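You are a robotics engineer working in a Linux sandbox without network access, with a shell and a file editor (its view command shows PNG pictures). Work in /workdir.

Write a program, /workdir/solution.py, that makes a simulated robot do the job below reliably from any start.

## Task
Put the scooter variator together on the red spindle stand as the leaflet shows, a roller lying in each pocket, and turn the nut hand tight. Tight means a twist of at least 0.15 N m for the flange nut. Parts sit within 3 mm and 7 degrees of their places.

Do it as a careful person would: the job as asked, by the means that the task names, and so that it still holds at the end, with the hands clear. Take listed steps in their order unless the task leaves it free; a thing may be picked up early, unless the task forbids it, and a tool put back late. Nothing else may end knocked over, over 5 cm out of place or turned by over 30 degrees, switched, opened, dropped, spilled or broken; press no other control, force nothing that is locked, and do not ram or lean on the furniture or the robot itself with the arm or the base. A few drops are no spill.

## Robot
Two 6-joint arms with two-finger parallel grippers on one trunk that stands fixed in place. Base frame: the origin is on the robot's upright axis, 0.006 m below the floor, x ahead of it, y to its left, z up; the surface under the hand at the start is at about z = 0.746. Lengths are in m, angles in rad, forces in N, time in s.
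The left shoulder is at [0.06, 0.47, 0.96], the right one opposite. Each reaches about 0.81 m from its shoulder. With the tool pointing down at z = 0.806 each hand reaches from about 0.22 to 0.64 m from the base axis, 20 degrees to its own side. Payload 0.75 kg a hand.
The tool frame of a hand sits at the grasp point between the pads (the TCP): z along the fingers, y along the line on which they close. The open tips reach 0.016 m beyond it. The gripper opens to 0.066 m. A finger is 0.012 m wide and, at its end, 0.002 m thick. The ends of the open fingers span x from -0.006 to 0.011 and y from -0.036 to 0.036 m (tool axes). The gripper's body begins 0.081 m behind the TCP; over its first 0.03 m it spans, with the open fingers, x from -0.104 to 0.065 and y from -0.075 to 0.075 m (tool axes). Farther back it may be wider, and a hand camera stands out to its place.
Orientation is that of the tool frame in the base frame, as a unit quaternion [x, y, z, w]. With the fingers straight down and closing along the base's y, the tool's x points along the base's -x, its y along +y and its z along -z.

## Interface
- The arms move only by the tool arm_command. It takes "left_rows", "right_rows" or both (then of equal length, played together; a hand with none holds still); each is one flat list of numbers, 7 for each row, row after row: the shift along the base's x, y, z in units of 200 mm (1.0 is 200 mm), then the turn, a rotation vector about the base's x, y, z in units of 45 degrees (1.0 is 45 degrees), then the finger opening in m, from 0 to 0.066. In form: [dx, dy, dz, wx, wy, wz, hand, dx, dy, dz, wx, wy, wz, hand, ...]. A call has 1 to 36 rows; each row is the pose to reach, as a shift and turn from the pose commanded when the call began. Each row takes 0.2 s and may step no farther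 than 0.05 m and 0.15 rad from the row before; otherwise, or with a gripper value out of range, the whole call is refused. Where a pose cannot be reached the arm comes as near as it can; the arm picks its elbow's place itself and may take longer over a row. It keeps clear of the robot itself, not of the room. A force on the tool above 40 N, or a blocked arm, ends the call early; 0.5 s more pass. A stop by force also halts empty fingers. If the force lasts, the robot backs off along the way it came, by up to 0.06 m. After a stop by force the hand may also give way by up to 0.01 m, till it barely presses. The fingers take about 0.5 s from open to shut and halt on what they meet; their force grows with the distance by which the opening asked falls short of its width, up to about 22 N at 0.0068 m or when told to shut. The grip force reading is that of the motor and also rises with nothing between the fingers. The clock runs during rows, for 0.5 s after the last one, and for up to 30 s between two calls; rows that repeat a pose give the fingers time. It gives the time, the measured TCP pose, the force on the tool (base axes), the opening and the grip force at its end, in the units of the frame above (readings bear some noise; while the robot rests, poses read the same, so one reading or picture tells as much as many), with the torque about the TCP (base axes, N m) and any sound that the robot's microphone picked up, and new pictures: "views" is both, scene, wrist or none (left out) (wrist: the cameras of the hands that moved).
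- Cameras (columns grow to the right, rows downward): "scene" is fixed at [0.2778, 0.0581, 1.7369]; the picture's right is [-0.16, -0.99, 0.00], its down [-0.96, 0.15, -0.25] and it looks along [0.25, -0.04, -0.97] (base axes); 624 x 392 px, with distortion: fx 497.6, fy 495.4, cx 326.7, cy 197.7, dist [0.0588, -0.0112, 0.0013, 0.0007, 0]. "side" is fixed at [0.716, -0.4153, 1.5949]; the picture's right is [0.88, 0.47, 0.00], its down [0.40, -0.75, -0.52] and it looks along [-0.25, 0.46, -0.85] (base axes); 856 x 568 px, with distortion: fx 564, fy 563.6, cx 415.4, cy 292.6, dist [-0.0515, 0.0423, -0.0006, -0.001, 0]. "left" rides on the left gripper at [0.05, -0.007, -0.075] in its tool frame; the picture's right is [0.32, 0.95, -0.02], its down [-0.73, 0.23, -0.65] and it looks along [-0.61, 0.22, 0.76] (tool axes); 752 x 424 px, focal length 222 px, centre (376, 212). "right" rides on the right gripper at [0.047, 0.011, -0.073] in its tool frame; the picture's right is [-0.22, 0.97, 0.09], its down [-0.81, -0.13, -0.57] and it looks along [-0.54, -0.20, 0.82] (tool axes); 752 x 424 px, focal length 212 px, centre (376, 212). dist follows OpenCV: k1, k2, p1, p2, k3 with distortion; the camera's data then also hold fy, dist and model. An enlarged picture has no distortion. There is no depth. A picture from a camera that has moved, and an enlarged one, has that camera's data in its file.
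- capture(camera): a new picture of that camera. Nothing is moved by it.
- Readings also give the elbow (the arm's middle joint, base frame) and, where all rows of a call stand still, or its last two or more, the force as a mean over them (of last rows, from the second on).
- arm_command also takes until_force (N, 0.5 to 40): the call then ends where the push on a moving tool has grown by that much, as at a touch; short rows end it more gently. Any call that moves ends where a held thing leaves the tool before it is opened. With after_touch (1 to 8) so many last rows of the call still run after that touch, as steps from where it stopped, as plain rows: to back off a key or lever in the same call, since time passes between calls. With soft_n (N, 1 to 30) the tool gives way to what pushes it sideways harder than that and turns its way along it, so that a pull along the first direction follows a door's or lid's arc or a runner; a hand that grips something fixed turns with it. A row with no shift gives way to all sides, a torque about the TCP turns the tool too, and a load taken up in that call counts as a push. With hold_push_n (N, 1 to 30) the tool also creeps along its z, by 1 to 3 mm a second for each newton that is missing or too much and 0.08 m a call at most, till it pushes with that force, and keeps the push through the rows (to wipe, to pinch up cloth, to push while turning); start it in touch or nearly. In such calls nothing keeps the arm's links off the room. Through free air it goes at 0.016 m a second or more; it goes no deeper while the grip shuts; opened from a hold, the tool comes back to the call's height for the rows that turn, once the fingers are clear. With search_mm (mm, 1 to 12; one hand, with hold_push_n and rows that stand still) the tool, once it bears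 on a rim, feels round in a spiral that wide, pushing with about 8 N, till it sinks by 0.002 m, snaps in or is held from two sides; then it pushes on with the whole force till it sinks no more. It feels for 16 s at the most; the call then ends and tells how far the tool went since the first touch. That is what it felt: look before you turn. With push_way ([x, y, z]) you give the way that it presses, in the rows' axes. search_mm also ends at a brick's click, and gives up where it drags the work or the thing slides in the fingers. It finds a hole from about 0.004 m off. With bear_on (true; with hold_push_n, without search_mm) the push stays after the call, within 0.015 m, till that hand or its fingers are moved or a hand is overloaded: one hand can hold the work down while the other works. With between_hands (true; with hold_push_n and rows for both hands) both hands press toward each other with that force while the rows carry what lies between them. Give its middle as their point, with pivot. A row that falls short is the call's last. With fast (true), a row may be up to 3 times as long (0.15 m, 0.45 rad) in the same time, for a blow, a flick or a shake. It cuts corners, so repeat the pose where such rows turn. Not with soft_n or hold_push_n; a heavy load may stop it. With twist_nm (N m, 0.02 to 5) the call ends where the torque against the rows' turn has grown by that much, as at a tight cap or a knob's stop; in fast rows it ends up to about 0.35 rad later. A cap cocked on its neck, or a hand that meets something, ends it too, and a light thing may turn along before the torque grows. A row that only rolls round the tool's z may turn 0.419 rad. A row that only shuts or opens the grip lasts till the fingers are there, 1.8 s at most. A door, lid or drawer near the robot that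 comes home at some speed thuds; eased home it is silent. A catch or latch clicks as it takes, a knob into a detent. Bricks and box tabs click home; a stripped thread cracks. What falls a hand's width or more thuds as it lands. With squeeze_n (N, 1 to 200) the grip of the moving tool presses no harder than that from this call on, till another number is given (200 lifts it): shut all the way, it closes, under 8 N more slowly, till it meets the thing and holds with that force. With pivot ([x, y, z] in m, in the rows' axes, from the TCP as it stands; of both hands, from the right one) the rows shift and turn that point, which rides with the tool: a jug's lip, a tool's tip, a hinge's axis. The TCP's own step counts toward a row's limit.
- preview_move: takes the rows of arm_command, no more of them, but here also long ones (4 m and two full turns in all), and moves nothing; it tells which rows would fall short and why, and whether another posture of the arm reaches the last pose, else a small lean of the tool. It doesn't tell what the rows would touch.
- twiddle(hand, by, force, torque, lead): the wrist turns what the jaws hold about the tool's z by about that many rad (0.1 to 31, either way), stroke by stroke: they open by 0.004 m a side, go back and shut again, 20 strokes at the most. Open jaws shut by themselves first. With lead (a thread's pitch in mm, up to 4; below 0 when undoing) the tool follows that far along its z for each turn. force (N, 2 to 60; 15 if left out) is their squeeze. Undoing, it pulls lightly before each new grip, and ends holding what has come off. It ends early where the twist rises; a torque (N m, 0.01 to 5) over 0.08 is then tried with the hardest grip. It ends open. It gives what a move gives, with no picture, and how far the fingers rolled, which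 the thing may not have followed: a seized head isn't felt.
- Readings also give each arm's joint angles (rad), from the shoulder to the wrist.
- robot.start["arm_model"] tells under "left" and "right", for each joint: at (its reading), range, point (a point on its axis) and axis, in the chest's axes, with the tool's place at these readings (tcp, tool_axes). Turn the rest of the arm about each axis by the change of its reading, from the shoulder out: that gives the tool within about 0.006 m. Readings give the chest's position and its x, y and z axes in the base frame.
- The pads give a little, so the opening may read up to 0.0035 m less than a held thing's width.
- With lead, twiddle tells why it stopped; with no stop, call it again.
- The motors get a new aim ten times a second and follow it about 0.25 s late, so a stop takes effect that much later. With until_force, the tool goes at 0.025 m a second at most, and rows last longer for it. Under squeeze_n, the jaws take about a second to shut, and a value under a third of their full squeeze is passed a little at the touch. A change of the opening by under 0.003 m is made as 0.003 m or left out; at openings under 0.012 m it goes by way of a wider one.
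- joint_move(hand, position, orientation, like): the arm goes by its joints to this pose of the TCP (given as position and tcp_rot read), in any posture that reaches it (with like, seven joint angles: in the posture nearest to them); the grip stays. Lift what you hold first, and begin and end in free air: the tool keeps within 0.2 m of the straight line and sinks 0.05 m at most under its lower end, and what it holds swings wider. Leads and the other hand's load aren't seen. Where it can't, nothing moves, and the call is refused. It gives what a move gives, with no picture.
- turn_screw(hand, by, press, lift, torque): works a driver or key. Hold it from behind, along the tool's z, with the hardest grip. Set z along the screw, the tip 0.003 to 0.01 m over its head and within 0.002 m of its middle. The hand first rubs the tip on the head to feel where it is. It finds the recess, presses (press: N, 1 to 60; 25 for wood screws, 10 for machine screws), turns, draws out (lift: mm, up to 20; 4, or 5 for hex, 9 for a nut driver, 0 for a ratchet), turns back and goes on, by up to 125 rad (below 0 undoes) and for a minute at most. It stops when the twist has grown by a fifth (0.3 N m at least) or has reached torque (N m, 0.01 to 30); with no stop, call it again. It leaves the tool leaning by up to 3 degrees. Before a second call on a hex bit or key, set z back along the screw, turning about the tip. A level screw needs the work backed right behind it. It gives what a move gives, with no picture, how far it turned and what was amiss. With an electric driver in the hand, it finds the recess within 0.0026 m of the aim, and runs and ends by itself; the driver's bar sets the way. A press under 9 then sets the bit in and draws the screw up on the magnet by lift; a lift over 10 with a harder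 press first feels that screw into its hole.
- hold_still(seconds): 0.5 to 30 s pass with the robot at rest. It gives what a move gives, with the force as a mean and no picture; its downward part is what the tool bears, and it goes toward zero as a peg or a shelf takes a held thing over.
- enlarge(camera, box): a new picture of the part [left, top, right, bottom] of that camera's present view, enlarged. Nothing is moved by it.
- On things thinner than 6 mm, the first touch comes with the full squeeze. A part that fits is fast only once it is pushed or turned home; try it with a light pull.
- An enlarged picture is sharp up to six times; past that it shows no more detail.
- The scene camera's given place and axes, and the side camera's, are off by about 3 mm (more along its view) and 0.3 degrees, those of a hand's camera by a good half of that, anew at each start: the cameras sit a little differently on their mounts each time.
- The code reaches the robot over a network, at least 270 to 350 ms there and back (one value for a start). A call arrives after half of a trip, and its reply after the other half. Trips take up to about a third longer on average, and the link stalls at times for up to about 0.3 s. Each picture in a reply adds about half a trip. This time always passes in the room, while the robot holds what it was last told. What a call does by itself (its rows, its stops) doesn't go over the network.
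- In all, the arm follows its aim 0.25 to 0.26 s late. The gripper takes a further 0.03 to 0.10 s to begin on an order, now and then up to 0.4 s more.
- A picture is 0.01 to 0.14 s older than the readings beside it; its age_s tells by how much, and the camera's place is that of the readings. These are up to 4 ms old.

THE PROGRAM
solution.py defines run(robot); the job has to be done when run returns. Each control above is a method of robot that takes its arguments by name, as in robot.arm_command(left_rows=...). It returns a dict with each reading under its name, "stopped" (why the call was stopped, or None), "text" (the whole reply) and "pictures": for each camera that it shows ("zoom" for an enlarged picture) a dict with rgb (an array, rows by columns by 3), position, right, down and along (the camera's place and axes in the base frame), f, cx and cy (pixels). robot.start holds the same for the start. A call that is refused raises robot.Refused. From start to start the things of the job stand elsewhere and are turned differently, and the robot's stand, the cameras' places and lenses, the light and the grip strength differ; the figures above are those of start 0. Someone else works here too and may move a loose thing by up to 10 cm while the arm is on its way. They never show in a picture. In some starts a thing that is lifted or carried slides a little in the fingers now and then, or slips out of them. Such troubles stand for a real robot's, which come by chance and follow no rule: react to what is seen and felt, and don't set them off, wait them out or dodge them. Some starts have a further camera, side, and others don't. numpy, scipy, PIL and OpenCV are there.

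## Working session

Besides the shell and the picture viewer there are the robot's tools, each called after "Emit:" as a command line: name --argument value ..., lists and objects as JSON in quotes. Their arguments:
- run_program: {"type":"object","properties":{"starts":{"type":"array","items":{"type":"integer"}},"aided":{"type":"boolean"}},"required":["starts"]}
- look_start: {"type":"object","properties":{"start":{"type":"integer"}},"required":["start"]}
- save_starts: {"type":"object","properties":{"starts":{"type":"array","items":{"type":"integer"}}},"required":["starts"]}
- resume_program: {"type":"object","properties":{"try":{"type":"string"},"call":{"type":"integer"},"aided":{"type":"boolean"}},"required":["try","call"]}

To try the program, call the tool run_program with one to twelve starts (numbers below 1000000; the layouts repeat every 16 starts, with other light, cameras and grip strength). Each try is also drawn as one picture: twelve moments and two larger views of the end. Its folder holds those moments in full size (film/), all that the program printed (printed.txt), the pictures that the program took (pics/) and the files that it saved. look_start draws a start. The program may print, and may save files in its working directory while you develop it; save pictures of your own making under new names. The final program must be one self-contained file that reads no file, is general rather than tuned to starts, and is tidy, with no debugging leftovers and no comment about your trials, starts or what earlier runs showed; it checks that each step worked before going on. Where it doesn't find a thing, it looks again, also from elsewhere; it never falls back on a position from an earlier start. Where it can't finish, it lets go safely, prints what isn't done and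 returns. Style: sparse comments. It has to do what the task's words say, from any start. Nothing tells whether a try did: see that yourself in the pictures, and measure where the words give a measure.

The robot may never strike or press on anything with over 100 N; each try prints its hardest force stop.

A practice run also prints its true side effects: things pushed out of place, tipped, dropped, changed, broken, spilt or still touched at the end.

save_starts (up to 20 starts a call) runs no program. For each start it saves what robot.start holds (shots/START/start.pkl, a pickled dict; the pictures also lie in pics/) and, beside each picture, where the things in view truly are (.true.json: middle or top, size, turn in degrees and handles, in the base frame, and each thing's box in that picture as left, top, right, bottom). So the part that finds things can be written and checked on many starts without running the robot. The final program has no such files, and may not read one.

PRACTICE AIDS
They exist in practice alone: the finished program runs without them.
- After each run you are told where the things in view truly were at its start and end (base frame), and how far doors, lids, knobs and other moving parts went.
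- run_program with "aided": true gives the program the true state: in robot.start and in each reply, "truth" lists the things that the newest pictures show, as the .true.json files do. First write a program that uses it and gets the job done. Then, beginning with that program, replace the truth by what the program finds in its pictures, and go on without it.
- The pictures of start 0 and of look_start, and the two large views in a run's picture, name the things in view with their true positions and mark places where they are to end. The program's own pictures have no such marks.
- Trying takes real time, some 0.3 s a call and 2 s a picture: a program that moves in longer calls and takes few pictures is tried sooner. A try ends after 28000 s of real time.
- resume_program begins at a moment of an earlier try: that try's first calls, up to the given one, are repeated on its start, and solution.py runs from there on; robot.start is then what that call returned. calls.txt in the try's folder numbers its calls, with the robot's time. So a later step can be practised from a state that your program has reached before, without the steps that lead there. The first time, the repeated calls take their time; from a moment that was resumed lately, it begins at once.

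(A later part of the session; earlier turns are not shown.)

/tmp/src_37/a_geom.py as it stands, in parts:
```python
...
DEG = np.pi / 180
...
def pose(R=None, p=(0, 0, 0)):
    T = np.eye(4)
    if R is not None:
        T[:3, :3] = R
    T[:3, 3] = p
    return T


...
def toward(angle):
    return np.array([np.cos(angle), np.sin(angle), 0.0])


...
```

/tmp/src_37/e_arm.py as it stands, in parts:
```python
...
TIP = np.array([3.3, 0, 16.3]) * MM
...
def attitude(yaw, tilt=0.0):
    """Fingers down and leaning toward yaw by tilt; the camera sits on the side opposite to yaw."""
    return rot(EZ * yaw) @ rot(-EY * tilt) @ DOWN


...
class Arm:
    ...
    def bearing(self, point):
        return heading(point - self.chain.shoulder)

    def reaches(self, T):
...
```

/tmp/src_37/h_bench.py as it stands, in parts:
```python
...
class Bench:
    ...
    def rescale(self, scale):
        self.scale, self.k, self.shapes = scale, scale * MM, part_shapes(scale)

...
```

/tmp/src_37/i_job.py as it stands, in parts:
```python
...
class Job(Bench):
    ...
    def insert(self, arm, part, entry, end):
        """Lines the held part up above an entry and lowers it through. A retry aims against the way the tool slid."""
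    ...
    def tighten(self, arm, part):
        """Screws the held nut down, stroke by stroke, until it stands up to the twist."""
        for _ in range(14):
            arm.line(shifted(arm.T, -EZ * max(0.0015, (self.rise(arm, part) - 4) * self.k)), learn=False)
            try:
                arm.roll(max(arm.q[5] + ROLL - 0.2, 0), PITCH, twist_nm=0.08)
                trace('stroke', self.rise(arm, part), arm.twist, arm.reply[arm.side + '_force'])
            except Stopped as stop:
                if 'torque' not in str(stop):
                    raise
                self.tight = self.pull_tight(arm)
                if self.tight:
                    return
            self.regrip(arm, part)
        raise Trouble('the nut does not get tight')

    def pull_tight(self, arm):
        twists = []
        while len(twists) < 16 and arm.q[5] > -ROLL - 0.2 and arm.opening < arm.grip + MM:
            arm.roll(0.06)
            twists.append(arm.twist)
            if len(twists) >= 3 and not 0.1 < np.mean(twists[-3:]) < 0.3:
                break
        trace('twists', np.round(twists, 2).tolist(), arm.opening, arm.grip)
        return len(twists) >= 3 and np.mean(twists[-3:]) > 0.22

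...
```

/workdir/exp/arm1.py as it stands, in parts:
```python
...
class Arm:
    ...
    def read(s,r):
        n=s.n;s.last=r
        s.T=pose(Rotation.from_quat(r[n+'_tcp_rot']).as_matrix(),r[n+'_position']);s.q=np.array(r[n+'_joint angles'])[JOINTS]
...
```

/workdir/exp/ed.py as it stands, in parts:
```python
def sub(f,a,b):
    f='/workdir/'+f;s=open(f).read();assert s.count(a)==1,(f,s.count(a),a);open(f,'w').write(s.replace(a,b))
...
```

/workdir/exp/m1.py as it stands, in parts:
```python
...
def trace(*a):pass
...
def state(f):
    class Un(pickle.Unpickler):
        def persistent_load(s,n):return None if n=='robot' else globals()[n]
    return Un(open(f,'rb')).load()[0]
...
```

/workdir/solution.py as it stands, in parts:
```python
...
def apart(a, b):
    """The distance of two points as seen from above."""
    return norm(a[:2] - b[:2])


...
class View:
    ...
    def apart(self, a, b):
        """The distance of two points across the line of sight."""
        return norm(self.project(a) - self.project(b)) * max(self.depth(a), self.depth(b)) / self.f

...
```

View /workdir/pics/a.png

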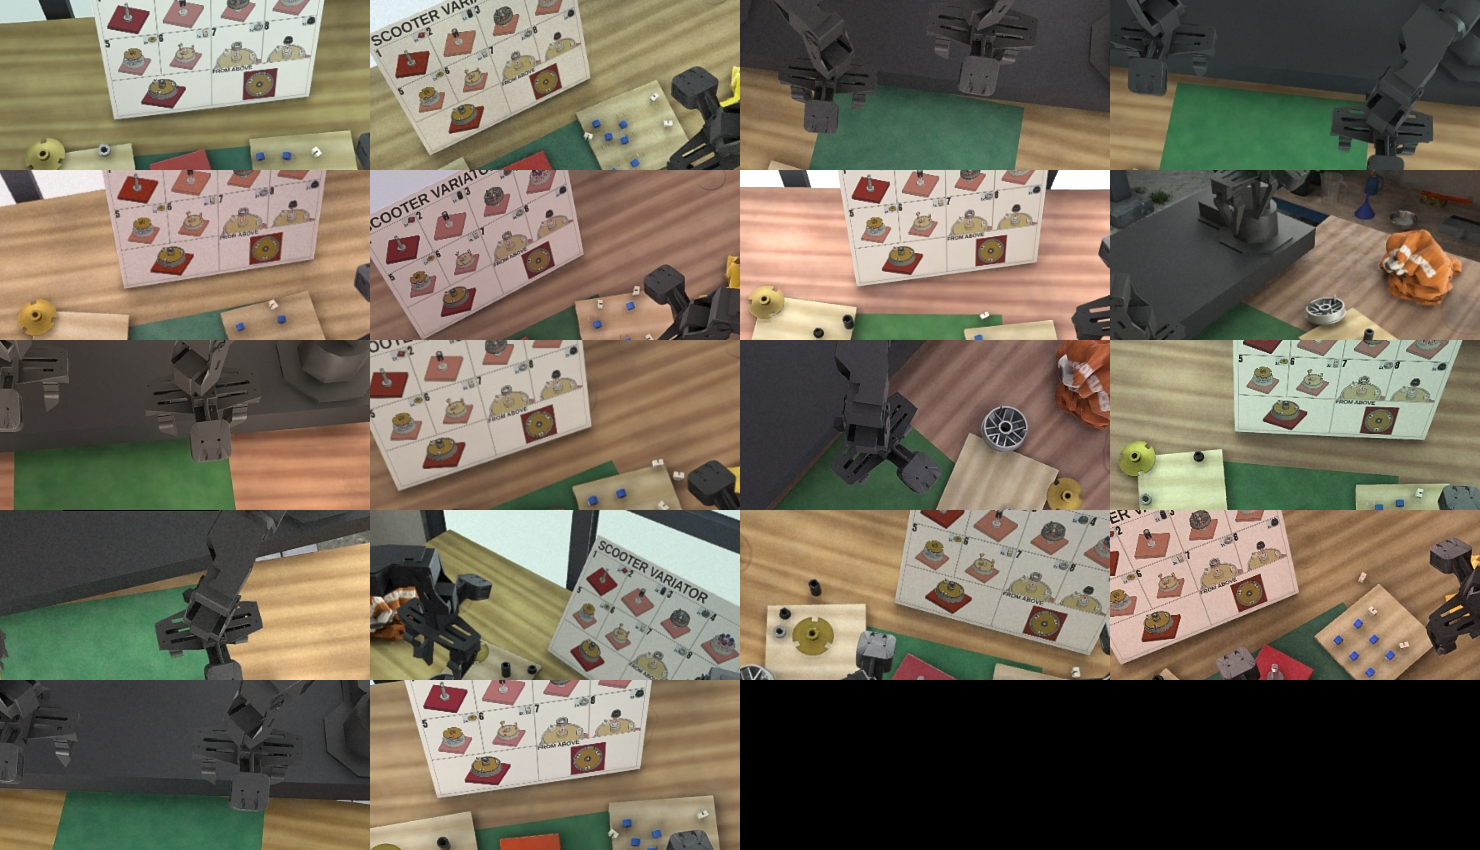

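```bash
cd /workdir && python3 - <<'E'
import glob,re,numpy as np
R=[]
for d in sorted(glob.glob('/workdir/runs/02[0-5]_*')+glob.glob('/workdir/runs/03[67]_*')):
    try:L=open(d+'/trace.txt').read()
    except: continue
    if 'twists' not in L or '===== nut' not in L: continue
    L=L[L.index('===== nut'):]
    g=[float(m[1]) for m in re.finditer(r'shut [\d.]+ [\d.]+ ([\d.]+)',L)]
    st=[float(m[1]) for m in re.finditer(r'stroke \S+ (\S+)',L)]
    m=re.findall(r'twists (\[.*\]) (\S+) (\S+)',L)[-1];t=eval(m[0])
    R.append((round(np.mean(g),1),d[14:],round(np.median(st),3) if st else 0,round(np.mean(t[-3:]),3),round((float(m[1])-float(m[2]))*1e3,1),t))
R.sort()
print(len(R),[r[0].item() for r in R])
for r in R[:8]+sorted(R,key=lambda r:r[3]-r[2])[:6]:print(*r)
E
```

```text
66 [20.9, 21.1, 21.2, 22.3, 22.9, 23.0, 24.1, 24.8, 24.9, 25.1, 25.1, 25.1, 25.8, 25.9, 26.0, 26.0, 26.1, 26.8, 26.8, 27.0, 28.0, 28.9, 29.0, 29.0, 29.0, 29.1, 30.0, 30.0, 30.0, 31.0, 31.1, 32.0, 32.1, 32.8, 32.8, 32.8, 32.9, 32.9, 32.9, 32.9, 32.9, 32.9, 32.9, 32.9, 32.9, 33.0, 33.0, 33.0, 33.0, 33.0, 33.0, 33.0, 33.0, 33.0, 33.0, 33.0, 33.1, 33.1, 33.1, 33.1, 33.1, 33.2, 33.2, 33.2, 33.2, 33.2]
20.9 022_start130 0.045 0.277 1.2 [0.09, 0.19, 0.3, 0.23, 0.29, 0.27, 0.27]
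21.1 025_start159 0.035 0.247 1.4 [0.19, 0.24, 0.25, 0.29, 0.27, 0.26, 0.21]
21.2 037_start191 0.043 0.29 1.4 [0.19, 0.26, 0.28, 0.29, 0.3]
22.3 025_start158 0.065 0.27 1.1 [0.15, 0.16, 0.22, 0.24, 0.25, 0.3, 0.31, 0.27, 0.23]
22.9 021_start117 0.062 0.313 1.2 [0.15, 0.22, 0.18, 0.24, 0.26, 0.28, 0.3, 0.32, 0.32]
23.0 023_start140 0.03 0.29 1.2 [0.16, 0.13, 0.18, 0.22, 0.25, 0.3, 0.3, 0.3, 0.27]
24.1 021_start2 0.045 0.313 0.2 [0.23, 0.38, 0.33]
24.8 036_start178 0.035 0.34 0.2 [0.18, 0.23, 0.24, 0.26, 0.34, 0.42]
22.3 025_start158 0.065 0.27 1.1 [0.15, 0.16, 0.22, 0.24, 0.25, 0.3, 0.31, 0.27, 0.23]
21.1 025_start159 0.035 0.247 1.4 [0.19, 0.24, 0.25, 0.29, 0.27, 0.26, 0.21]
20.9 022_start130 0.045 0.277 1.2 [0.09, 0.19, 0.3, 0.23, 0.29, 0.27, 0.27]
24.9 036_start176 0.04 0.273 1.2 [0.12, 0.1, 0.22, 0.25, 0.28, 0.3, 0.26, 0.28, 0.31, 0.23]
21.2 037_start191 0.043 0.29 1.4 [0.19, 0.26, 0.28, 0.29, 0.3]
32.9 025_start148 0.05 0.3 0.0 [0.17, 0.22, 0.23, 0.26, 0.25, 0.39]
```

```bash
cd /workdir && python3 - <<'E'
import sys;sys.path.insert(0,'exp')
from ed import sub
sub('src/i_job.py',"""                self.tight = self.pull_tight(arm)
                if self.tight:
                    return
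""","""                self.tight = self.pull_tight(arm)
                return
""")
sub('src/i_job.py',"return len(twists) >= 3 and np.mean(twists[-3:]) > 0.22","return len(twists) >= 3 and np.mean(sorted(twists)[-3:]) > 0.22")
sub('src/i_job.py',"""    def pull_tight(self, arm):
""","""    def pull_tight(self, arm):
        \"\"\"Turns on in small steps till the twist is ample or the flats prise the fingers apart. Tells if it is tight.\"\"\"
""")
E
python3 build.py final && python3 exp/lint.py; awk 'length>120' solution.py; grep -n -E "trace|open\(|pickle|truth|imwrite" solution.py; grep -n "#" solution.py | grep -v -- "-----"; wc -l solution.py; head -30 solution.py; cp solution.py /tmp/solution_38.py; rm -rf /tmp/src_38; cp -r src /tmp/src_38
```

```text
undefined set()
attrs set()
unused {'run', '_'}
        """Turns on in small steps till the twist is ample or the flats prise the fingers apart. Tells if it is tight."""
316:COUNTS = {'boss': 1, 'sheave': 1, 'roller': 6, 'plate': 1, 'piece': 3, 'spacer': 1, 'nut': 1}   # in the leaflet's order
319:# Height of each seat on the stand, and the heights above it at which the part has to enter something.
323:# Where the fingertips pinch a part, how wide it is there and how far (degrees) the fingers may lean as it goes in.
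328:# The part's own directions that can point up at rest, the one for fitting first, and its distinct turns about that.
333:# How far (degrees) a part may lean when it is let go on the table.
520:        self.count, self.share = 0, 0.0   # edge points that show, and their share of all
521:        self.score = self.closure = 0.0   # mean agreement, overall and on the outline's weakest side
522:        self.support = -np.inf            # pixels of edge that agree, less those that do not
969:    body, least = body_points(shape), 0.2 if kind in ('roller', 'plate') else 0.5   # brass ends; mirrored light
991:WORK_PLACE = np.array([0.32, 0.0])   # both hands reach the spindle from straight above here
993:                   for y in np.arange(-0.5, 0.5, 0.012) if x > 0.2 or z > 0.84])   # the robot's own base, with a margin
994:LIKELY, SURE = 0.95, 1.2   # qualities of a fit
1303:        pull = 5 * along + 5 * EZ * bool(self.on_stand('sheave'))   # the hand bears the parts' weight
1313:            # The arm is stiffest toward its shoulder, so a tug that way starts a stand that sticks.
1509:        if fit.score < (0.6 if kind == 'nut' else 0.5):   # the bare thread has some of the nut's edges
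1511:        leeway = (5 if kind == 'piece' else 3) * MM   # a piece is either down in its notch or stands 8 mm higher
1552:ROLL = 2.7   # the wrist's turn to either side for a stroke on the nut
1761:        # A piece on its rib turns the sheave along toward the plate's notch; held outward, it clears the notch's end.
1958 solution.py
"""Builds the scooter variator on its stand, guided by edge models fitted to the cameras' pictures."""
from contextlib import suppress
from functools import partial
from itertools import product

import cv2
import numpy as np
from scipy.optimize import least_squares
from scipy.spatial import ConvexHull
from scipy.spatial.distance import cdist
from scipy.spatial.transform import Rotation

MM = 1e-3
DEG = np.pi / 180
EX, EY, EZ = np.eye(3)


# ---------------------------------------------------------------- geometry

def unit(v):
    return v / np.maximum(np.linalg.norm(v, axis=-1, keepdims=True), 1e-12)


def norm(v):
    return float(np.linalg.norm(v))


def rot(v):
    return cv2.Rodrigues(np.array(v, float))[0]
```

```bash
cd /workdir && sed -i 's/Turns on in small steps till the twist is ample or the flats prise the fingers apart. Tells if it is tight./Turns in small steps till the twist is ample or the flats prise the fingers apart; tells if it is tight./' src/i_job.py && python3 build.py final && awk 'length>120' solution.py | wc -l && cp solution.py /tmp/solution_38.py && rm -rf /tmp/src_38 && cp -r src /tmp/src_38
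```

```text
0
```

Emit:
run_program --starts '[192,193,194,195,200,202,206,207,196,197,198,201]'

```text
start 192: the program ran to its end; ended at 1746 s after 931 calls; force stops 0; side effects: none; picture: runs/038_start192/film.png
truly, at the start (base frame, m): spindle stand middle [0.554, -0.003, 0.791], turned 8.0 degrees; drive boss middle [0.444, 0.138, 0.773], turned -46.0 degrees; sliding sheave middle [0.422, 0.268, 0.776], turned 57.0 degrees; blue roller middle [0.458, -0.163, 0.764], turned 92.0 degrees; blue roller middle [0.472, -0.254, 0.764], turned -107.0 degrees; blue roller middle [0.516, -0.163, 0.764], turned -102.0 degrees; blue roller middle [0.524, -0.216, 0.764], turned 99.0 degrees; blue roller middle [0.585, -0.164, 0.764], turned 91.0 degrees; blue roller middle [0.578, -0.218, 0.764], turned 70.0 degrees; ramp plate middle [0.658, 0.276, 0.76], turned 92.0 degrees; slide piece middle [0.576, -0.279, 0.763], turned 116.0 degrees; slide piece middle [0.435, -0.24, 0.763], turned -12.0 degrees; slide piece middle [0.504, -0.299, 0.763], turned 100.0 degrees; spacer middle [0.65, 0.152, 0.76], turned 145.0 degrees; flange nut middle [0.508, 0.1, 0.761], turned 154.0 degrees; roller board middle [0.522, -0.25, 0.752], turned -94.0 degrees
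truly, at the end (base frame, m): spindle stand middle [0.35, -0.007, 0.791], turned 17.0 degrees; drive boss middle [0.349, -0.007, 0.787], turned -62.0 degrees; sliding sheave middle [0.35, -0.007, 0.793], turned 34.0 degrees; blue roller middle [0.369, 0.007, 0.791], turned 34.0 degrees; blue roller middle [0.352, -0.031, 0.791], turned -86.0 degrees; blue roller middle [0.33, -0.021, 0.791], turned -146.0 degrees; blue roller middle [0.348, 0.017, 0.791], turned 94.0 degrees; blue roller middle [0.328, 0.004, 0.791], turned 154.0 degrees; blue roller middle [0.371, -0.018, 0.791], turned -26.0 degrees; ramp plate middle [0.349, -0.007, 0.808], turned 34.0 degrees; slide piece middle [0.371, -0.039, 0.803], turned -55.0 degrees; slide piece middle [0.367, 0.027, 0.803], turned 70.0 degrees; slide piece middle [0.312, -0.01, 0.803], turned -176.0 degrees; spacer middle [0.35, -0.008, 0.82], turned 117.0 degrees; flange nut middle [0.35, -0.007, 0.83], turned 149.0 degrees; yellow cloth middle [0.435, -0.547, 0.769], its own corners [[0.524, -0.609, 0.753], [0.505, -0.53, 0.748], [0.488, -0.45, 0.746], [0.354, -0.62, 0.747]], 24% lying open
Stopped, because the arm cannot get at the stand. Not done: putting the stand back.

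start 193: the program ran to its end; ended at 1803 s after 926 calls; force stops 0; side effects: none; picture: runs/038_start193/film.png
truly, at the start (base frame, m): spindle stand middle [0.502, 0.022, 0.781], turned -9.0 degrees; drive boss middle [0.585, 0.181, 0.762], turned -77.0 degrees; sliding sheave middle [0.41, 0.323, 0.763], turned 12.0 degrees; blue roller middle [0.421, -0.147, 0.754], turned -96.0 degrees; blue roller middle [0.412, -0.201, 0.754], turned -91.0 degrees; blue roller middle [0.495, -0.189, 0.754], turned -114.0 degrees; blue roller middle [0.468, -0.214, 0.754], turned -110.0 degrees; blue roller middle [0.536, -0.183, 0.754], turned -101.0 degrees; blue roller middle [0.5, -0.233, 0.754], turned 91.0 degrees; ramp plate middle [0.577, 0.303, 0.752], turned 129.0 degrees; slide piece middle [0.446, -0.318, 0.753], turned -35.0 degrees; slide piece middle [0.514, -0.331, 0.753], turned 10.0 degrees; slide piece middle [0.522, -0.15, 0.753], turned 126.0 degrees; spacer middle [0.429, 0.226, 0.749], turned -5.0 degrees; flange nut middle [0.494, 0.211, 0.75], turned -77.0 degrees; roller board middle [0.471, -0.247, 0.741], turned -101.0 degrees
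truly, at the end (base frame, m): spindle stand middle [0.496, 0.016, 0.781], turned 0.0 degrees; drive boss middle [0.497, 0.016, 0.776], turned -120.0 degrees; sliding sheave middle [0.496, 0.016, 0.782], turned -31.0 degrees; blue roller middle [0.497, 0.04, 0.78], turned -91.0 degrees; blue roller middle [0.496, -0.008, 0.78], turned -91.0 degrees; blue roller middle [0.518, 0.028, 0.78], turned -151.0 degrees; blue roller middle [0.475, 0.004, 0.78], turned -151.0 degrees; blue roller middle [0.476, 0.029, 0.78], turned -31.0 degrees; blue roller middle [0.517, 0.003, 0.78], turned 149.0 degrees; ramp plate middle [0.496, 0.016, 0.797], turned 87.0 degrees; slide piece middle [0.534, 0.015, 0.792], turned -2.0 degrees; slide piece middle [0.478, 0.05, 0.792], turned 118.0 degrees; slide piece middle [0.476, -0.017, 0.792], turned -121.0 degrees; spacer middle [0.496, 0.016, 0.809], turned -37.0 degrees; flange nut middle [0.496, 0.016, 0.819], turned -28.0 degrees; yellow cloth middle [0.377, -0.519, 0.758], its own corners [[0.464, -0.585, 0.743], [0.448, -0.506, 0.737], [0.435, -0.425, 0.736], [0.293, -0.588, 0.736]], 24% lying open
The variator is together, its nut is tight and the stand is back in its place.

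start 194: the program ran to its end; ended at 1601 s after 863 calls; force stops 0; side effects: none; picture: runs/038_start194/film.png
truly, at the start (base frame, m): spindle stand middle [0.487, 0.023, 0.785], turned -85.0 degrees; drive boss middle [0.519, 0.186, 0.767], turned -87.0 degrees; sliding sheave middle [0.448, 0.314, 0.773], turned -58.0 degrees; blue roller middle [0.456, -0.087, 0.757], turned -92.0 degrees; blue roller middle [0.43, -0.188, 0.757], turned 72.0 degrees; blue roller middle [0.513, -0.14, 0.757], turned 92.0 degrees; blue roller middle [0.514, -0.171, 0.757], turned 83.0 degrees; blue roller middle [0.55, -0.105, 0.757], turned 76.0 degrees; blue roller middle [0.553, -0.193, 0.757], turned 80.0 degrees; ramp plate middle [0.645, 0.316, 0.757], turned 122.0 degrees; slide piece middle [0.532, -0.281, 0.756], turned 35.0 degrees; slide piece middle [0.507, -0.288, 0.756], turned 35.0 degrees; slide piece middle [0.538, -0.242, 0.756], turned 48.0 degrees; spacer middle [0.606, 0.127, 0.749], turned -35.0 degrees; flange nut middle [0.637, 0.234, 0.755], turned 53.0 degrees; roller board middle [0.498, -0.194, 0.745], turned -100.0 degrees
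truly, at the end (base frame, m): spindle stand middle [0.477, 0.022, 0.785], turned -81.0 degrees; drive boss middle [0.477, 0.022, 0.781], turned -109.0 degrees; sliding sheave middle [0.477, 0.022, 0.787], turned -88.0 degrees; blue roller middle [0.498, 0.035, 0.785], turned -148.0 degrees; blue roller middle [0.456, 0.008, 0.785], turned 32.0 degrees; blue roller middle [0.476, 0.047, 0.785], turned 92.0 degrees; blue roller middle [0.498, 0.01, 0.785], turned -28.0 degrees; blue roller middle [0.478, -0.003, 0.785], turned 92.0 degrees; blue roller middle [0.455, 0.034, 0.785], turned 152.0 degrees; ramp plate middle [0.477, 0.022, 0.802], turned 31.0 degrees; slide piece middle [0.438, 0.021, 0.797], turned -177.0 degrees; slide piece middle [0.497, -0.011, 0.797], turned -58.0 degrees; slide piece middle [0.496, 0.056, 0.797], turned 62.0 degrees; spacer middle [0.477, 0.022, 0.815], turned -90.0 degrees; flange nut middle [0.477, 0.022, 0.825], turned 67.0 degrees; yellow cloth middle [0.417, -0.501, 0.762], its own corners [[0.506, -0.563, 0.747], [0.487, -0.484, 0.741], [0.47, -0.404, 0.74], [0.336, -0.574, 0.74]], 24% lying open
The variator is together, its nut is tight and the stand is back in its place.

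start 195: the program ran to its end; ended at 1534 s after 811 calls; force stops 0; side effects: none; picture: runs/038_start195/film.png
truly, at the start (base frame, m): spindle stand middle [0.513, 0.083, 0.779], turned -177.0 degrees; drive boss middle [0.634, 0.226, 0.759], turned -8.0 degrees; sliding sheave middle [0.458, 0.371, 0.765], turned 40.0 degrees; blue roller middle [0.496, -0.104, 0.751], turned 70.0 degrees; blue roller middle [0.463, -0.136, 0.751], turned 86.0 degrees; blue roller middle [0.528, -0.095, 0.751], turned -105.0 degrees; blue roller middle [0.531, -0.174, 0.751], turned -91.0 degrees; blue roller middle [0.591, -0.138, 0.751], turned 85.0 degrees; blue roller middle [0.564, -0.157, 0.751], turned -126.0 degrees; ramp plate middle [0.645, 0.375, 0.749], turned -150.0 degrees; slide piece middle [0.558, -0.279, 0.75], turned 162.0 degrees; slide piece middle [0.454, -0.188, 0.75], turned -12.0 degrees; slide piece middle [0.455, -0.069, 0.75], turned -57.0 degrees; spacer middle [0.449, 0.271, 0.747], turned -14.0 degrees; flange nut middle [0.537, 0.237, 0.748], turned -7.0 degrees; sheave board middle [0.539, 0.294, 0.738], turned -102.0 degrees
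truly, at the end (base frame, m): spindle stand middle [0.511, 0.078, 0.779], turned -165.0 degrees; drive boss middle [0.511, 0.078, 0.774], turned -54.0 degrees; sliding sheave middle [0.511, 0.078, 0.78], turned -30.0 degrees; blue roller middle [0.511, 0.054, 0.778], turned 90.0 degrees; blue roller middle [0.512, 0.103, 0.778], turned 89.0 degrees; blue roller middle [0.533, 0.09, 0.778], turned -150.0 degrees; blue roller middle [0.49, 0.066, 0.778], turned -150.0 degrees; blue roller middle [0.532, 0.066, 0.778], turned 150.0 degrees; blue roller middle [0.49, 0.091, 0.778], turned -31.0 degrees; ramp plate middle [0.511, 0.078, 0.795], turned -151.0 degrees; slide piece middle [0.55, 0.078, 0.79], turned -2.0 degrees; slide piece middle [0.492, 0.112, 0.79], turned 120.0 degrees; slide piece middle [0.492, 0.045, 0.79], turned -120.0 degrees; spacer middle [0.511, 0.078, 0.807], turned -48.0 degrees; flange nut middle [0.511, 0.078, 0.817], turned 127.0 degrees; yellow cloth middle [0.471, -0.48, 0.756], its own corners [[0.565, -0.535, 0.741], [0.54, -0.458, 0.735], [0.517, -0.379, 0.734], [0.396, -0.558, 0.734]], 24% lying open
The variator is together, its nut is tight and the stand is back in its place.

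start 200: the program ran to its end; ended at 1311 s after 746 calls; force stops 0; side effects: none; picture: runs/038_start200/film.png
truly, at the start (base frame, m): spindle stand middle [0.501, 0.046, 0.782], turned 2.0 degrees; drive boss middle [0.482, 0.164, 0.762], turned -121.0 degrees; sliding sheave middle [0.443, 0.29, 0.768], turned 100.0 degrees; blue roller middle [0.432, -0.111, 0.754], turned -106.0 degrees; blue roller middle [0.43, -0.157, 0.754], turned 105.0 degrees; blue roller middle [0.481, -0.114, 0.754], turned 73.0 degrees; blue roller middle [0.442, -0.188, 0.754], turned 73.0 degrees; blue roller middle [0.512, -0.126, 0.755], turned 86.0 degrees; blue roller middle [0.52, -0.169, 0.754], turned 88.0 degrees; ramp plate middle [0.611, 0.345, 0.752], turned -97.0 degrees; slide piece middle [0.472, -0.263, 0.753], turned -143.0 degrees; slide piece middle [0.421, -0.24, 0.753], turned -164.0 degrees; slide piece middle [0.525, -0.23, 0.753], turned 19.0 degrees; spacer middle [0.549, 0.244, 0.749], turned -123.0 degrees; flange nut middle [0.547, 0.204, 0.75], turned -80.0 degrees; roller board middle [0.46, -0.189, 0.741], turned -94.0 degrees
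truly, at the end (base frame, m): spindle stand middle [0.497, 0.044, 0.782], turned 4.0 degrees; drive boss middle [0.497, 0.045, 0.778], turned -147.0 degrees; sliding sheave middle [0.497, 0.044, 0.784], turned 97.0 degrees; blue roller middle [0.517, 0.059, 0.782], turned -143.0 degrees; blue roller middle [0.5, 0.019, 0.782], turned 97.0 degrees; blue roller middle [0.494, 0.07, 0.782], turned 97.0 degrees; blue roller middle [0.477, 0.03, 0.782], turned 37.0 degrees; blue roller middle [0.52, 0.035, 0.782], turned -23.0 degrees; blue roller middle [0.473, 0.054, 0.782], turned -23.0 degrees; ramp plate middle [0.497, 0.044, 0.8], turned -144.0 degrees; slide piece middle [0.473, 0.076, 0.794], turned 127.0 degrees; slide piece middle [0.481, 0.008, 0.794], turned -113.0 degrees; slide piece middle [0.537, 0.049, 0.794], turned 7.0 degrees; spacer middle [0.497, 0.044, 0.812], turned -153.0 degrees; flange nut middle [0.497, 0.044, 0.822], turned 4.0 degrees; yellow cloth middle [0.418, -0.497, 0.758], its own corners [[0.511, -0.555, 0.743], [0.488, -0.478, 0.737], [0.468, -0.398, 0.736], [0.341, -0.573, 0.736]], 24% lying open
The variator is together, its nut is tight and the stand is back in its place.

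start 202: the program ran to its end; ended at 1477 s after 760 calls; force stops 0; side effects: none; picture: runs/038_start202/film.png
truly, at the start (base frame, m): spindle stand middle [0.539, 0.017, 0.786], turned -84.0 degrees; drive boss middle [0.569, 0.146, 0.766], turned 126.0 degrees; sliding sheave middle [0.446, 0.359, 0.764], turned -123.0 degrees; blue roller middle [0.461, -0.154, 0.759], turned -93.0 degrees; blue roller middle [0.442, -0.188, 0.759], turned -83.0 degrees; blue roller middle [0.491, -0.132, 0.759], turned -83.0 degrees; blue roller middle [0.495, -0.179, 0.759], turned -90.0 degrees; blue roller middle [0.549, -0.135, 0.759], turned -104.0 degrees; blue roller middle [0.531, -0.209, 0.759], turned -87.0 degrees; ramp plate middle [0.653, 0.341, 0.753], turned 136.0 degrees; slide piece middle [0.555, -0.3, 0.758], turned -35.0 degrees; slide piece middle [0.431, -0.281, 0.758], turned -144.0 degrees; slide piece middle [0.439, -0.227, 0.758], turned 92.0 degrees; spacer middle [0.583, 0.224, 0.753], turned 132.0 degrees; flange nut middle [0.641, 0.174, 0.755], turned 74.0 degrees; roller board middle [0.506, -0.205, 0.746], turned -95.0 degrees
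truly, at the end (base frame, m): spindle stand middle [0.545, 0.027, 0.786], turned -73.0 degrees; drive boss middle [0.545, 0.027, 0.782], turned 107.0 degrees; sliding sheave middle [0.545, 0.027, 0.788], turned -142.0 degrees; blue roller middle [0.541, 0.051, 0.785], turned -82.0 degrees; blue roller middle [0.548, 0.003, 0.785], turned -82.0 degrees; blue roller middle [0.564, 0.042, 0.785], turned -142.0 degrees; blue roller middle [0.525, 0.012, 0.785], turned -142.0 degrees; blue roller middle [0.568, 0.018, 0.786], turned 158.0 degrees; blue roller middle [0.522, 0.036, 0.785], turned 158.0 degrees; ramp plate middle [0.544, 0.027, 0.803], turned 97.0 degrees; slide piece middle [0.521, 0.058, 0.798], turned 128.0 degrees; slide piece middle [0.53, -0.009, 0.798], turned -112.0 degrees; slide piece middle [0.583, 0.032, 0.798], turned 8.0 degrees; spacer middle [0.545, 0.027, 0.815], turned 103.0 degrees; flange nut middle [0.545, 0.027, 0.825], turned -18.0 degrees; roller board middle [0.507, -0.205, 0.746], turned -95.0 degrees
The variator is together, its nut is tight and the stand is back in its place.

start 206: the program ran to its end; ended at 1573 s after 832 calls; force stops 0; side effects: none; picture: runs/038_start206/film.png
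truly, at the start (base frame, m): spindle stand middle [0.493, 0.07, 0.784], turned 158.0 degrees; drive boss middle [0.692, 0.318, 0.754], turned 87.0 degrees; sliding sheave middle [0.447, 0.404, 0.764], turned 25.0 degrees; blue roller middle [0.431, -0.093, 0.756], turned -97.0 degrees; blue roller middle [0.424, -0.152, 0.756], turned -97.0 degrees; blue roller middle [0.48, -0.099, 0.756], turned -97.0 degrees; blue roller middle [0.473, -0.158, 0.756], turned -97.0 degrees; blue roller middle [0.529, -0.105, 0.756], turned -97.0 degrees; blue roller middle [0.522, -0.164, 0.756], turned -97.0 degrees; ramp plate middle [0.584, 0.304, 0.755], turned 95.0 degrees; slide piece middle [0.463, -0.28, 0.742], turned 47.0 degrees; slide piece middle [0.577, -0.241, 0.745], turned 102.0 degrees; slide piece middle [0.384, -0.116, 0.755], turned -147.0 degrees; spacer middle [0.582, 0.374, 0.752], turned 156.0 degrees; flange nut middle [0.625, 0.371, 0.753], turned -83.0 degrees; sheave board middle [0.545, 0.292, 0.742], turned -81.0 degrees
truly, at the end (base frame, m): spindle stand middle [0.489, 0.071, 0.784], turned 153.0 degrees; drive boss middle [0.489, 0.071, 0.779], turned 34.0 degrees; sliding sheave middle [0.489, 0.071, 0.785], turned -36.0 degrees; blue roller middle [0.491, 0.095, 0.783], turned -96.0 degrees; blue roller middle [0.512, 0.08, 0.783], turned -156.0 degrees; blue roller middle [0.486, 0.046, 0.783], turned -96.0 degrees; blue roller middle [0.466, 0.06, 0.783], turned -156.0 degrees; blue roller middle [0.469, 0.085, 0.783], turned -36.0 degrees; blue roller middle [0.509, 0.056, 0.783], turned -36.0 degrees; ramp plate middle [0.489, 0.071, 0.801], turned 83.0 degrees; slide piece middle [0.474, 0.106, 0.795], turned 113.0 degrees;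 slide piece middle [0.528, 0.066, 0.795], turned -6.0 degrees; slide piece middle [0.466, 0.04, 0.795], turned -126.0 degrees; spacer middle [0.489, 0.071, 0.813], turned 98.0 degrees; flange nut middle [0.489, 0.071, 0.823], turned 157.0 degrees; yellow cloth middle [0.391, -0.454, 0.76], its own corners [[0.477, -0.52, 0.745], [0.462, -0.442, 0.739], [0.448, -0.359, 0.738], [0.306, -0.523, 0.738]], 24% lying open
The variator is together, its nut is tight and the stand is back in its place.

start 207: the program ran to its end; ended at 1731 s after 897 calls; force stops 0; side effects: none; picture: runs/038_start207/film.png
truly, at the start (base frame, m): spindle stand middle [0.532, 0.127, 0.782], turned -56.0 degrees; drive boss middle [0.403, 0.271, 0.752], turned -103.0 degrees; sliding sheave middle [0.397, 0.412, 0.768], turned -91.0 degrees; blue roller middle [0.458, -0.059, 0.754], turned -75.0 degrees; blue roller middle [0.473, -0.115, 0.754], turned -75.0 degrees; blue roller middle [0.505, -0.046, 0.754], turned -75.0 degrees; blue roller middle [0.52, -0.103, 0.754], turned -75.0 degrees; blue roller middle [0.553, -0.033, 0.754], turned -75.0 degrees; blue roller middle [0.568, -0.09, 0.754], turned 105.0 degrees; ramp plate middle [0.536, 0.422, 0.753], turned -153.0 degrees; slide piece middle [0.668, -0.156, 0.744], turned 35.0 degrees; slide piece middle [0.58, -0.131, 0.753], turned -75.0 degrees; slide piece middle [0.479, -0.151, 0.753], turned -13.0 degrees; spacer middle [0.547, 0.3, 0.749], turned -164.0 degrees; flange nut middle [0.64, 0.35, 0.75], turned 37.0 degrees; roller board middle [0.523, -0.112, 0.741], turned -75.0 degrees
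truly, at the end (base frame, m): spindle stand middle [0.53, 0.124, 0.782], turned -51.0 degrees; drive boss middle [0.53, 0.124, 0.777], turned -133.0 degrees; sliding sheave middle [0.53, 0.124, 0.783], turned -144.0 degrees; blue roller middle [0.55, 0.139, 0.781], turned -144.0 degrees; blue roller middle [0.51, 0.109, 0.781], turned -144.0 degrees; blue roller middle [0.527, 0.148, 0.781], turned -83.0 degrees; blue roller middle [0.533, 0.099, 0.781], turned -83.0 degrees; blue roller middle [0.552, 0.114, 0.781], turned -24.0 degrees; blue roller middle [0.507, 0.133, 0.781], turned -24.0 degrees; ramp plate middle [0.53, 0.124, 0.798], turned -145.0 degrees; slide piece middle [0.568, 0.128, 0.793], turned 6.0 degrees; slide piece middle [0.514, 0.088, 0.793], turned -113.0 degrees; slide piece middle [0.507, 0.155, 0.793], turned 126.0 degrees; spacer middle [0.53, 0.124, 0.811], turned 161.0 degrees; flange nut middle [0.53, 0.124, 0.821], turned -75.0 degrees; yellow cloth middle [0.509, -0.405, 0.758], its own corners [[0.607, -0.452, 0.743], [0.575, -0.377, 0.737], [0.546, -0.301, 0.736], [0.44, -0.489, 0.736]], 24% lying open
The variator is together, its nut is tight and the stand is back in its place.

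start 196: the program ran to its end; ended at 1655 s after 863 calls; force stops 0; side effects: none; picture: runs/038_start196/film.png
truly, at the start (base frame, m): spindle stand middle [0.462, -0.038, 0.79], turned -104.0 degrees; drive boss middle [0.519, 0.041, 0.756], turned 158.0 degrees; sliding sheave middle [0.43, 0.259, 0.769], turned 16.0 degrees; blue roller middle [0.458, -0.179, 0.764], turned -101.0 degrees; blue roller middle [0.438, -0.254, 0.764], turned -79.0 degrees; blue roller middle [0.478, -0.205, 0.764], turned -90.0 degrees; blue roller middle [0.474, -0.262, 0.764], turned -87.0 degrees; blue roller middle [0.542, -0.185, 0.764], turned -90.0 degrees; blue roller middle [0.53, -0.273, 0.764], turned -106.0 degrees; ramp plate middle [0.698, 0.215, 0.762], turned 90.0 degrees; slide piece middle [0.566, -0.268, 0.763], turned 102.0 degrees; slide piece middle [0.411, -0.209, 0.763], turned 118.0 degrees; slide piece middle [0.406, -0.259, 0.763], turned 7.0 degrees; spacer middle [0.488, 0.155, 0.76], turned -28.0 degrees; flange nut middle [0.465, 0.097, 0.761], turned 143.0 degrees; roller board middle [0.49, -0.251, 0.751], turned -93.0 degrees
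truly, at the end (base frame, m): spindle stand middle [0.459, -0.031, 0.79], turned -92.0 degrees; drive boss middle [0.459, -0.031, 0.786], turned -31.0 degrees; sliding sheave middle [0.459, -0.031, 0.792], turned -27.0 degrees; blue roller middle [0.479, -0.017, 0.789], turned -147.0 degrees; blue roller middle [0.439, -0.044, 0.789], turned -147.0 degrees; blue roller middle [0.458, -0.007, 0.789], turned -87.0 degrees; blue roller middle [0.481, -0.041, 0.789], turned 153.0 degrees; blue roller middle [0.461, -0.055, 0.79], turned -87.0 degrees; blue roller middle [0.438, -0.02, 0.789], turned 153.0 degrees; ramp plate middle [0.459, -0.031, 0.807], turned 92.0 degrees; slide piece middle [0.439, 0.001, 0.801], turned 122.0 degrees; slide piece middle [0.442, -0.064, 0.801], turned -117.0 degrees; slide piece middle [0.497, -0.029, 0.801], turned 3.0 degrees; spacer middle [0.459, -0.031, 0.818], turned -50.0 degrees; flange nut middle [0.459, -0.031, 0.828], turned -153.0 degrees; yellow cloth middle [0.391, -0.566, 0.769], its own corners [[0.477, -0.632, 0.753], [0.462, -0.553, 0.747], [0.45, -0.472, 0.746], [0.307, -0.634, 0.747]], 24% lying open
The variator is together, its nut is tight and the stand is back in its place.

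start 197: the program ran to its end; ended at 1475 s after 827 calls; force stops 0; side effects: none; picture: runs/038_start197/film.png
truly, at the start (base frame, m): spindle stand middle [0.543, 0.04, 0.79], turned 179.0 degrees; drive boss middle [0.599, 0.202, 0.771], turned -170.0 degrees; sliding sheave middle [0.467, 0.365, 0.77], turned 178.0 degrees; blue roller middle [0.449, -0.11, 0.762], turned -136.0 degrees; blue roller middle [0.434, -0.182, 0.763], turned -114.0 degrees; blue roller middle [0.482, -0.154, 0.762], turned 55.0 degrees; blue roller middle [0.467, -0.199, 0.762], turned 73.0 degrees; blue roller middle [0.537, -0.167, 0.762], turned 71.0 degrees; blue roller middle [0.532, -0.253, 0.762], turned 74.0 degrees; ramp plate middle [0.683, 0.316, 0.762], turned -146.0 degrees; slide piece middle [0.448, -0.242, 0.762], turned 88.0 degrees; slide piece middle [0.573, -0.197, 0.762], turned -127.0 degrees; slide piece middle [0.553, -0.284, 0.762], turned 50.0 degrees; spacer middle [0.618, 0.157, 0.759], turned 138.0 degrees; flange nut middle [0.548, 0.217, 0.76], turned 144.0 degrees; roller board middle [0.478, -0.213, 0.75], turned -114.0 degrees
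truly, at the end (base frame, m): spindle stand middle [0.542, 0.038, 0.79], turned -169.0 degrees; drive boss middle [0.542, 0.038, 0.786], turned 164.0 degrees; sliding sheave middle [0.542, 0.038, 0.791], turned 154.0 degrees; blue roller middle [0.562, 0.051, 0.789], turned -146.0 degrees; blue roller middle [0.522, 0.024, 0.789], turned -146.0 degrees; blue roller middle [0.54, 0.062, 0.789], turned 94.0 degrees; blue roller middle [0.544, 0.013, 0.789], turned 94.0 degrees; blue roller middle [0.564, 0.027, 0.789], turned -26.0 degrees; blue roller middle [0.52, 0.048, 0.789], turned 154.0 degrees; ramp plate middle [0.542, 0.037, 0.807], turned 155.0 degrees; slide piece middle [0.558, 0.072, 0.801], turned 65.0 degrees; slide piece middle [0.564, 0.006, 0.801], turned -55.0 degrees; slide piece middle [0.504, 0.034, 0.801], turned 179.0 degrees; spacer middle [0.543, 0.038, 0.819], turned 105.0 degrees; flange nut middle [0.542, 0.038, 0.828], turned 92.0 degrees; yellow cloth middle [0.411, -0.495, 0.767], its own corners [[0.497, -0.561, 0.752], [0.482, -0.482, 0.746], [0.469, -0.401, 0.745], [0.327, -0.563, 0.745]], 24% lying open
The variator is together, its nut is tight and the stand is back in its place.

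start 198: the program ran to its end; ended at 1705 s after 870 calls; force stops 0; side effects: none; picture: runs/038_start198/film.png
truly, at the start (base frame, m): spindle stand middle [0.53, -0.048, 0.791], turned 96.0 degrees; drive boss middle [0.645, 0.033, 0.772], turned -63.0 degrees; sliding sheave middle [0.504, 0.244, 0.777], turned 108.0 degrees; blue roller middle [0.46, -0.237, 0.764], turned 101.0 degrees; blue roller middle [0.461, -0.297, 0.764], turned 99.0 degrees; blue roller middle [0.501, -0.241, 0.764], turned 91.0 degrees; blue roller middle [0.501, -0.29, 0.764], turned 97.0 degrees; blue roller middle [0.585, -0.247, 0.764], turned 93.0 degrees; blue roller middle [0.555, -0.312, 0.764], turned 106.0 degrees; ramp plate middle [0.718, 0.216, 0.762], turned 175.0 degrees; slide piece middle [0.431, -0.302, 0.763], turned 123.0 degrees; slide piece middle [0.641, -0.269, 0.753], turned 23.0 degrees; slide piece middle [0.513, -0.404, 0.763], turned -32.0 degrees; spacer middle [0.609, 0.241, 0.76], turned -151.0 degrees; flange nut middle [0.631, 0.101, 0.761], turned 112.0 degrees; roller board middle [0.522, -0.321, 0.752], turned -89.0 degrees
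truly, at the end (base frame, m): spindle stand middle [0.533, -0.045, 0.791], turned 83.0 degrees; drive boss middle [0.533, -0.045, 0.786], turned -161.0 degrees; sliding sheave middle [0.533, -0.045, 0.792], turned 84.0 degrees; blue roller middle [0.536, -0.021, 0.79], turned 84.0 degrees; blue roller middle [0.512, -0.055, 0.79], turned 24.0 degrees; blue roller middle [0.555, -0.035, 0.79], turned 24.0 degrees; blue roller middle [0.531, -0.068, 0.79], turned 84.0 degrees; blue roller middle [0.514, -0.031, 0.79], turned 144.0 degrees; blue roller middle [0.552, -0.059, 0.79], turned 144.0 degrees; ramp plate middle [0.533, -0.045, 0.807], turned 83.0 degrees; slide piece middle [0.511, -0.075, 0.802], turned -126.0 degrees; slide piece middle [0.518, -0.011, 0.802], turned 113.0 degrees; slide piece middle [0.57, -0.049, 0.802], turned -7.0 degrees; spacer middle [0.533, -0.045, 0.819], turned 162.0 degrees; flange nut middle [0.533, -0.045, 0.828], turned -83.0 degrees; roller board middle [0.522, -0.321, 0.752], turned -89.0 degrees
The variator is together, its nut is tight and the stand is back in its place.

start 201: the program ran to its end; ended at 1494 s after 797 calls; force stops 0; side effects: none; picture: runs/038_start201/film.png
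truly, at the start (base frame, m): spindle stand middle [0.539, 0.053, 0.797], turned 157.0 degrees; drive boss middle [0.655, 0.166, 0.776], turned 28.0 degrees; sliding sheave middle [0.515, 0.377, 0.782], turned -107.0 degrees; blue roller middle [0.463, -0.063, 0.768], turned -104.0 degrees; blue roller middle [0.449, -0.119, 0.768], turned -104.0 degrees; blue roller middle [0.506, -0.088, 0.768], turned 78.0 degrees; blue roller middle [0.496, -0.131, 0.768], turned -104.0 degrees; blue roller middle [0.557, -0.086, 0.768], turned -104.0 degrees; blue roller middle [0.543, -0.143, 0.768], turned -104.0 degrees; ramp plate middle [0.674, 0.326, 0.766], turned -143.0 degrees; slide piece middle [0.562, -0.241, 0.767], turned -19.0 degrees; slide piece middle [0.479, -0.198, 0.767], turned -77.0 degrees; slide piece middle [0.522, -0.266, 0.757], turned -36.0 degrees; spacer middle [0.478, 0.247, 0.763], turned -22.0 degrees; flange nut middle [0.529, 0.193, 0.764], turned 161.0 degrees; roller board middle [0.493, -0.141, 0.755], turned -104.0 degrees
truly, at the end (base frame, m): spindle stand middle [0.543, 0.064, 0.797], turned 174.0 degrees; drive boss middle [0.544, 0.064, 0.792], turned 4.0 degrees; sliding sheave middle [0.543, 0.064, 0.798], turned -141.0 degrees; blue roller middle [0.539, 0.089, 0.796], turned -81.0 degrees; blue roller middle [0.563, 0.08, 0.796], turned -141.0 degrees; blue roller middle [0.548, 0.039, 0.796], turned 99.0 degrees; blue roller middle [0.524, 0.048, 0.796], turned -141.0 degrees; blue roller middle [0.567, 0.055, 0.796], turned 159.0 degrees; blue roller middle [0.52, 0.073, 0.796], turned 159.0 degrees; ramp plate middle [0.544, 0.064, 0.814], turned -141.0 degrees; slide piece middle [0.583, 0.07, 0.809], turned 11.0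 degrees; slide piece middle [0.529, 0.027, 0.809], turned -111.0 degrees; slide piece middle [0.519, 0.094, 0.809], turned 129.0 degrees; spacer middle [0.544, 0.064, 0.826], turned -47.0 degrees; flange nut middle [0.543, 0.064, 0.837], turned -50.0 degrees; yellow cloth middle [0.433, -0.453, 0.773], its own corners [[0.52, -0.519, 0.757], [0.504, -0.439, 0.751], [0.49, -0.359, 0.75], [0.35, -0.523, 0.751]], 24% lying open
The variator is together, its nut is tight and the stand is back in its place.
```

```bash
cd /workdir && tail -62 runs/038_start192/calls.txt | awk '{printf "%s:%s ",$1,substr($4,1,3)}'; echo; cat > exp/m4.py <<'E'
exec(open('/workdir/exp/m1.py').read().split("if __name__")[0])
for d in sorted(glob.glob('/workdir/runs/037_*')):
    job=state(sorted(glob.glob(d+'/state_*'))[0]);job.rescale(job.scale)
    print(d[-3:],job.taken_from*1e3,job.stand_places[0][:2,3]*1e3)
job=state(sorted(glob.glob('/workdir/runs/037_start176/state_*'))[0]);job.rescale(job.scale);arm=job.arms[1]
for h in (38,69):
  for dy in (0,-20,-40):
    row=[]
    for tilt in np.array((24,33,39,45,48,54,60))*DEG:
        far=0
        for x in np.arange(.4,.7,.005):
            p=np.array([x,0,job.table+h*job.k]);yaw=arm.bearing(p)+dy*DEG;R=attitude(yaw,tilt)
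            if arm.reaches(pose(R,p+toward(yaw)*.014*np.sin(tilt)-R@TIP)):far=x
        near=1
        for x in np.arange(.6,.28,-.005):
            p=np.array([x,0,job.table+h*job.k]);yaw=arm.bearing(np.array([.57,0,0]))+dy*DEG;R=attitude(yaw,tilt)
            if arm.reaches(pose(R,p+toward(yaw)*.014*np.sin(tilt)-R@TIP)):near=x
        row.append('%d:%.0f-%.0f'%(round(tilt/DEG),near*1e3,far*1e3))
    print(h,dy,*row)
for dy in (30,47,60):
    row=[]
    for tilt in np.array((0,15,24,33,39,48))*DEG:
        ok=[]
        for x in np.arange(.28,.7,.005):
            p=np.array([x,0,job.table+69*job.k]);yaw=arm.bearing(np.array([.57,0,0]))+dy*DEG;R=attitude(yaw,tilt)
            if arm.reaches(pose(R,p+toward(yaw)*.014*np.sin(tilt)-R@TIP)):ok.append(x*1e3)
        row.append('%d:%.0f-%.0f'%(round(tilt/DEG),min(ok,default=0),max(ok,default=0)))
    print('yaw',round(yaw/DEG),*row)
E
python3 exp/m4.py
```

```text
870:arm 871:arm 872:arm 873:arm 874:arm 875:arm 876:arm 877:arm 878:arm 879:arm 880:arm 881:arm 882:joi 883:arm 884:enl 885:enl 886:arm 887:enl 888:arm 889:enl 890:arm 891:enl 892:arm 893:arm 894:arm 895:arm 896:arm 897:arm 898:arm 899:arm 900:arm 901:arm 902:arm 903:enl 904:arm 905:enl 906:arm 907:enl 908:arm 909:enl 910:arm 911:arm 912:joi 913:arm 914:enl 915:arm 916:enl 917:arm 918:enl 919:arm 920:arm 921:joi 922:arm 923:enl 924:arm 925:enl 926:arm 927:enl 928:arm 929:arm 930:joi 931:arm 
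168 [491.6  49.3] [493.5  49.4]
170 [550.5  20. ] [545.4   9. ]
176 [549.6   1.5] [549.5  -2.9]
180 [452.6 -27.4] [459.2 -35.7]
181 [540.3  43.5] [540.4  42.2]
182 [531.1 -47.5] [530.2 -46.1]
183 [481.4  91.6] [487.4 100.7]
185 [542.4  68.4] [540.3  58.8]
187 [432.4 -24.1] [434.8 -34. ]
188 [498.5  10.5] [503.    5.8]
189 [489.  -90.1] [487.9 -88.5]
191 [531.6 123.1] [533.4 127.3]
38 0 24:285-535 33:285-575 39:290-595 45:520-615 48:560-620 54:1000-630 60:1000-0
38 -20 24:285-525 33:285-565 39:285-585 45:370-600 48:460-605 54:560-615 60:1000-620
38 -40 24:285-505 33:285-535 39:285-550 45:285-560 48:285-565 54:285-570 60:555-570
69 0 24:285-530 33:285-570 39:285-595 45:485-620 48:535-625 54:1000-645 60:1000-0
69 -20 24:285-525 33:285-560 39:285-585 45:285-605 48:410-615 54:535-625 60:1000-635
69 -40 24:285-500 33:285-530 39:285-550 45:285-565 48:285-570 54:285-580 60:285-585
yaw 73 0:280-405 15:280-480 24:280-520 33:280-550 39:310-570 48:440-595
yaw 90 0:280-405 15:280-470 24:280-500 33:280-525 39:280-535 48:380-555
yaw 103 0:280-405 15:280-455 24:280-480 33:280-495 39:280-505 48:310-520
```

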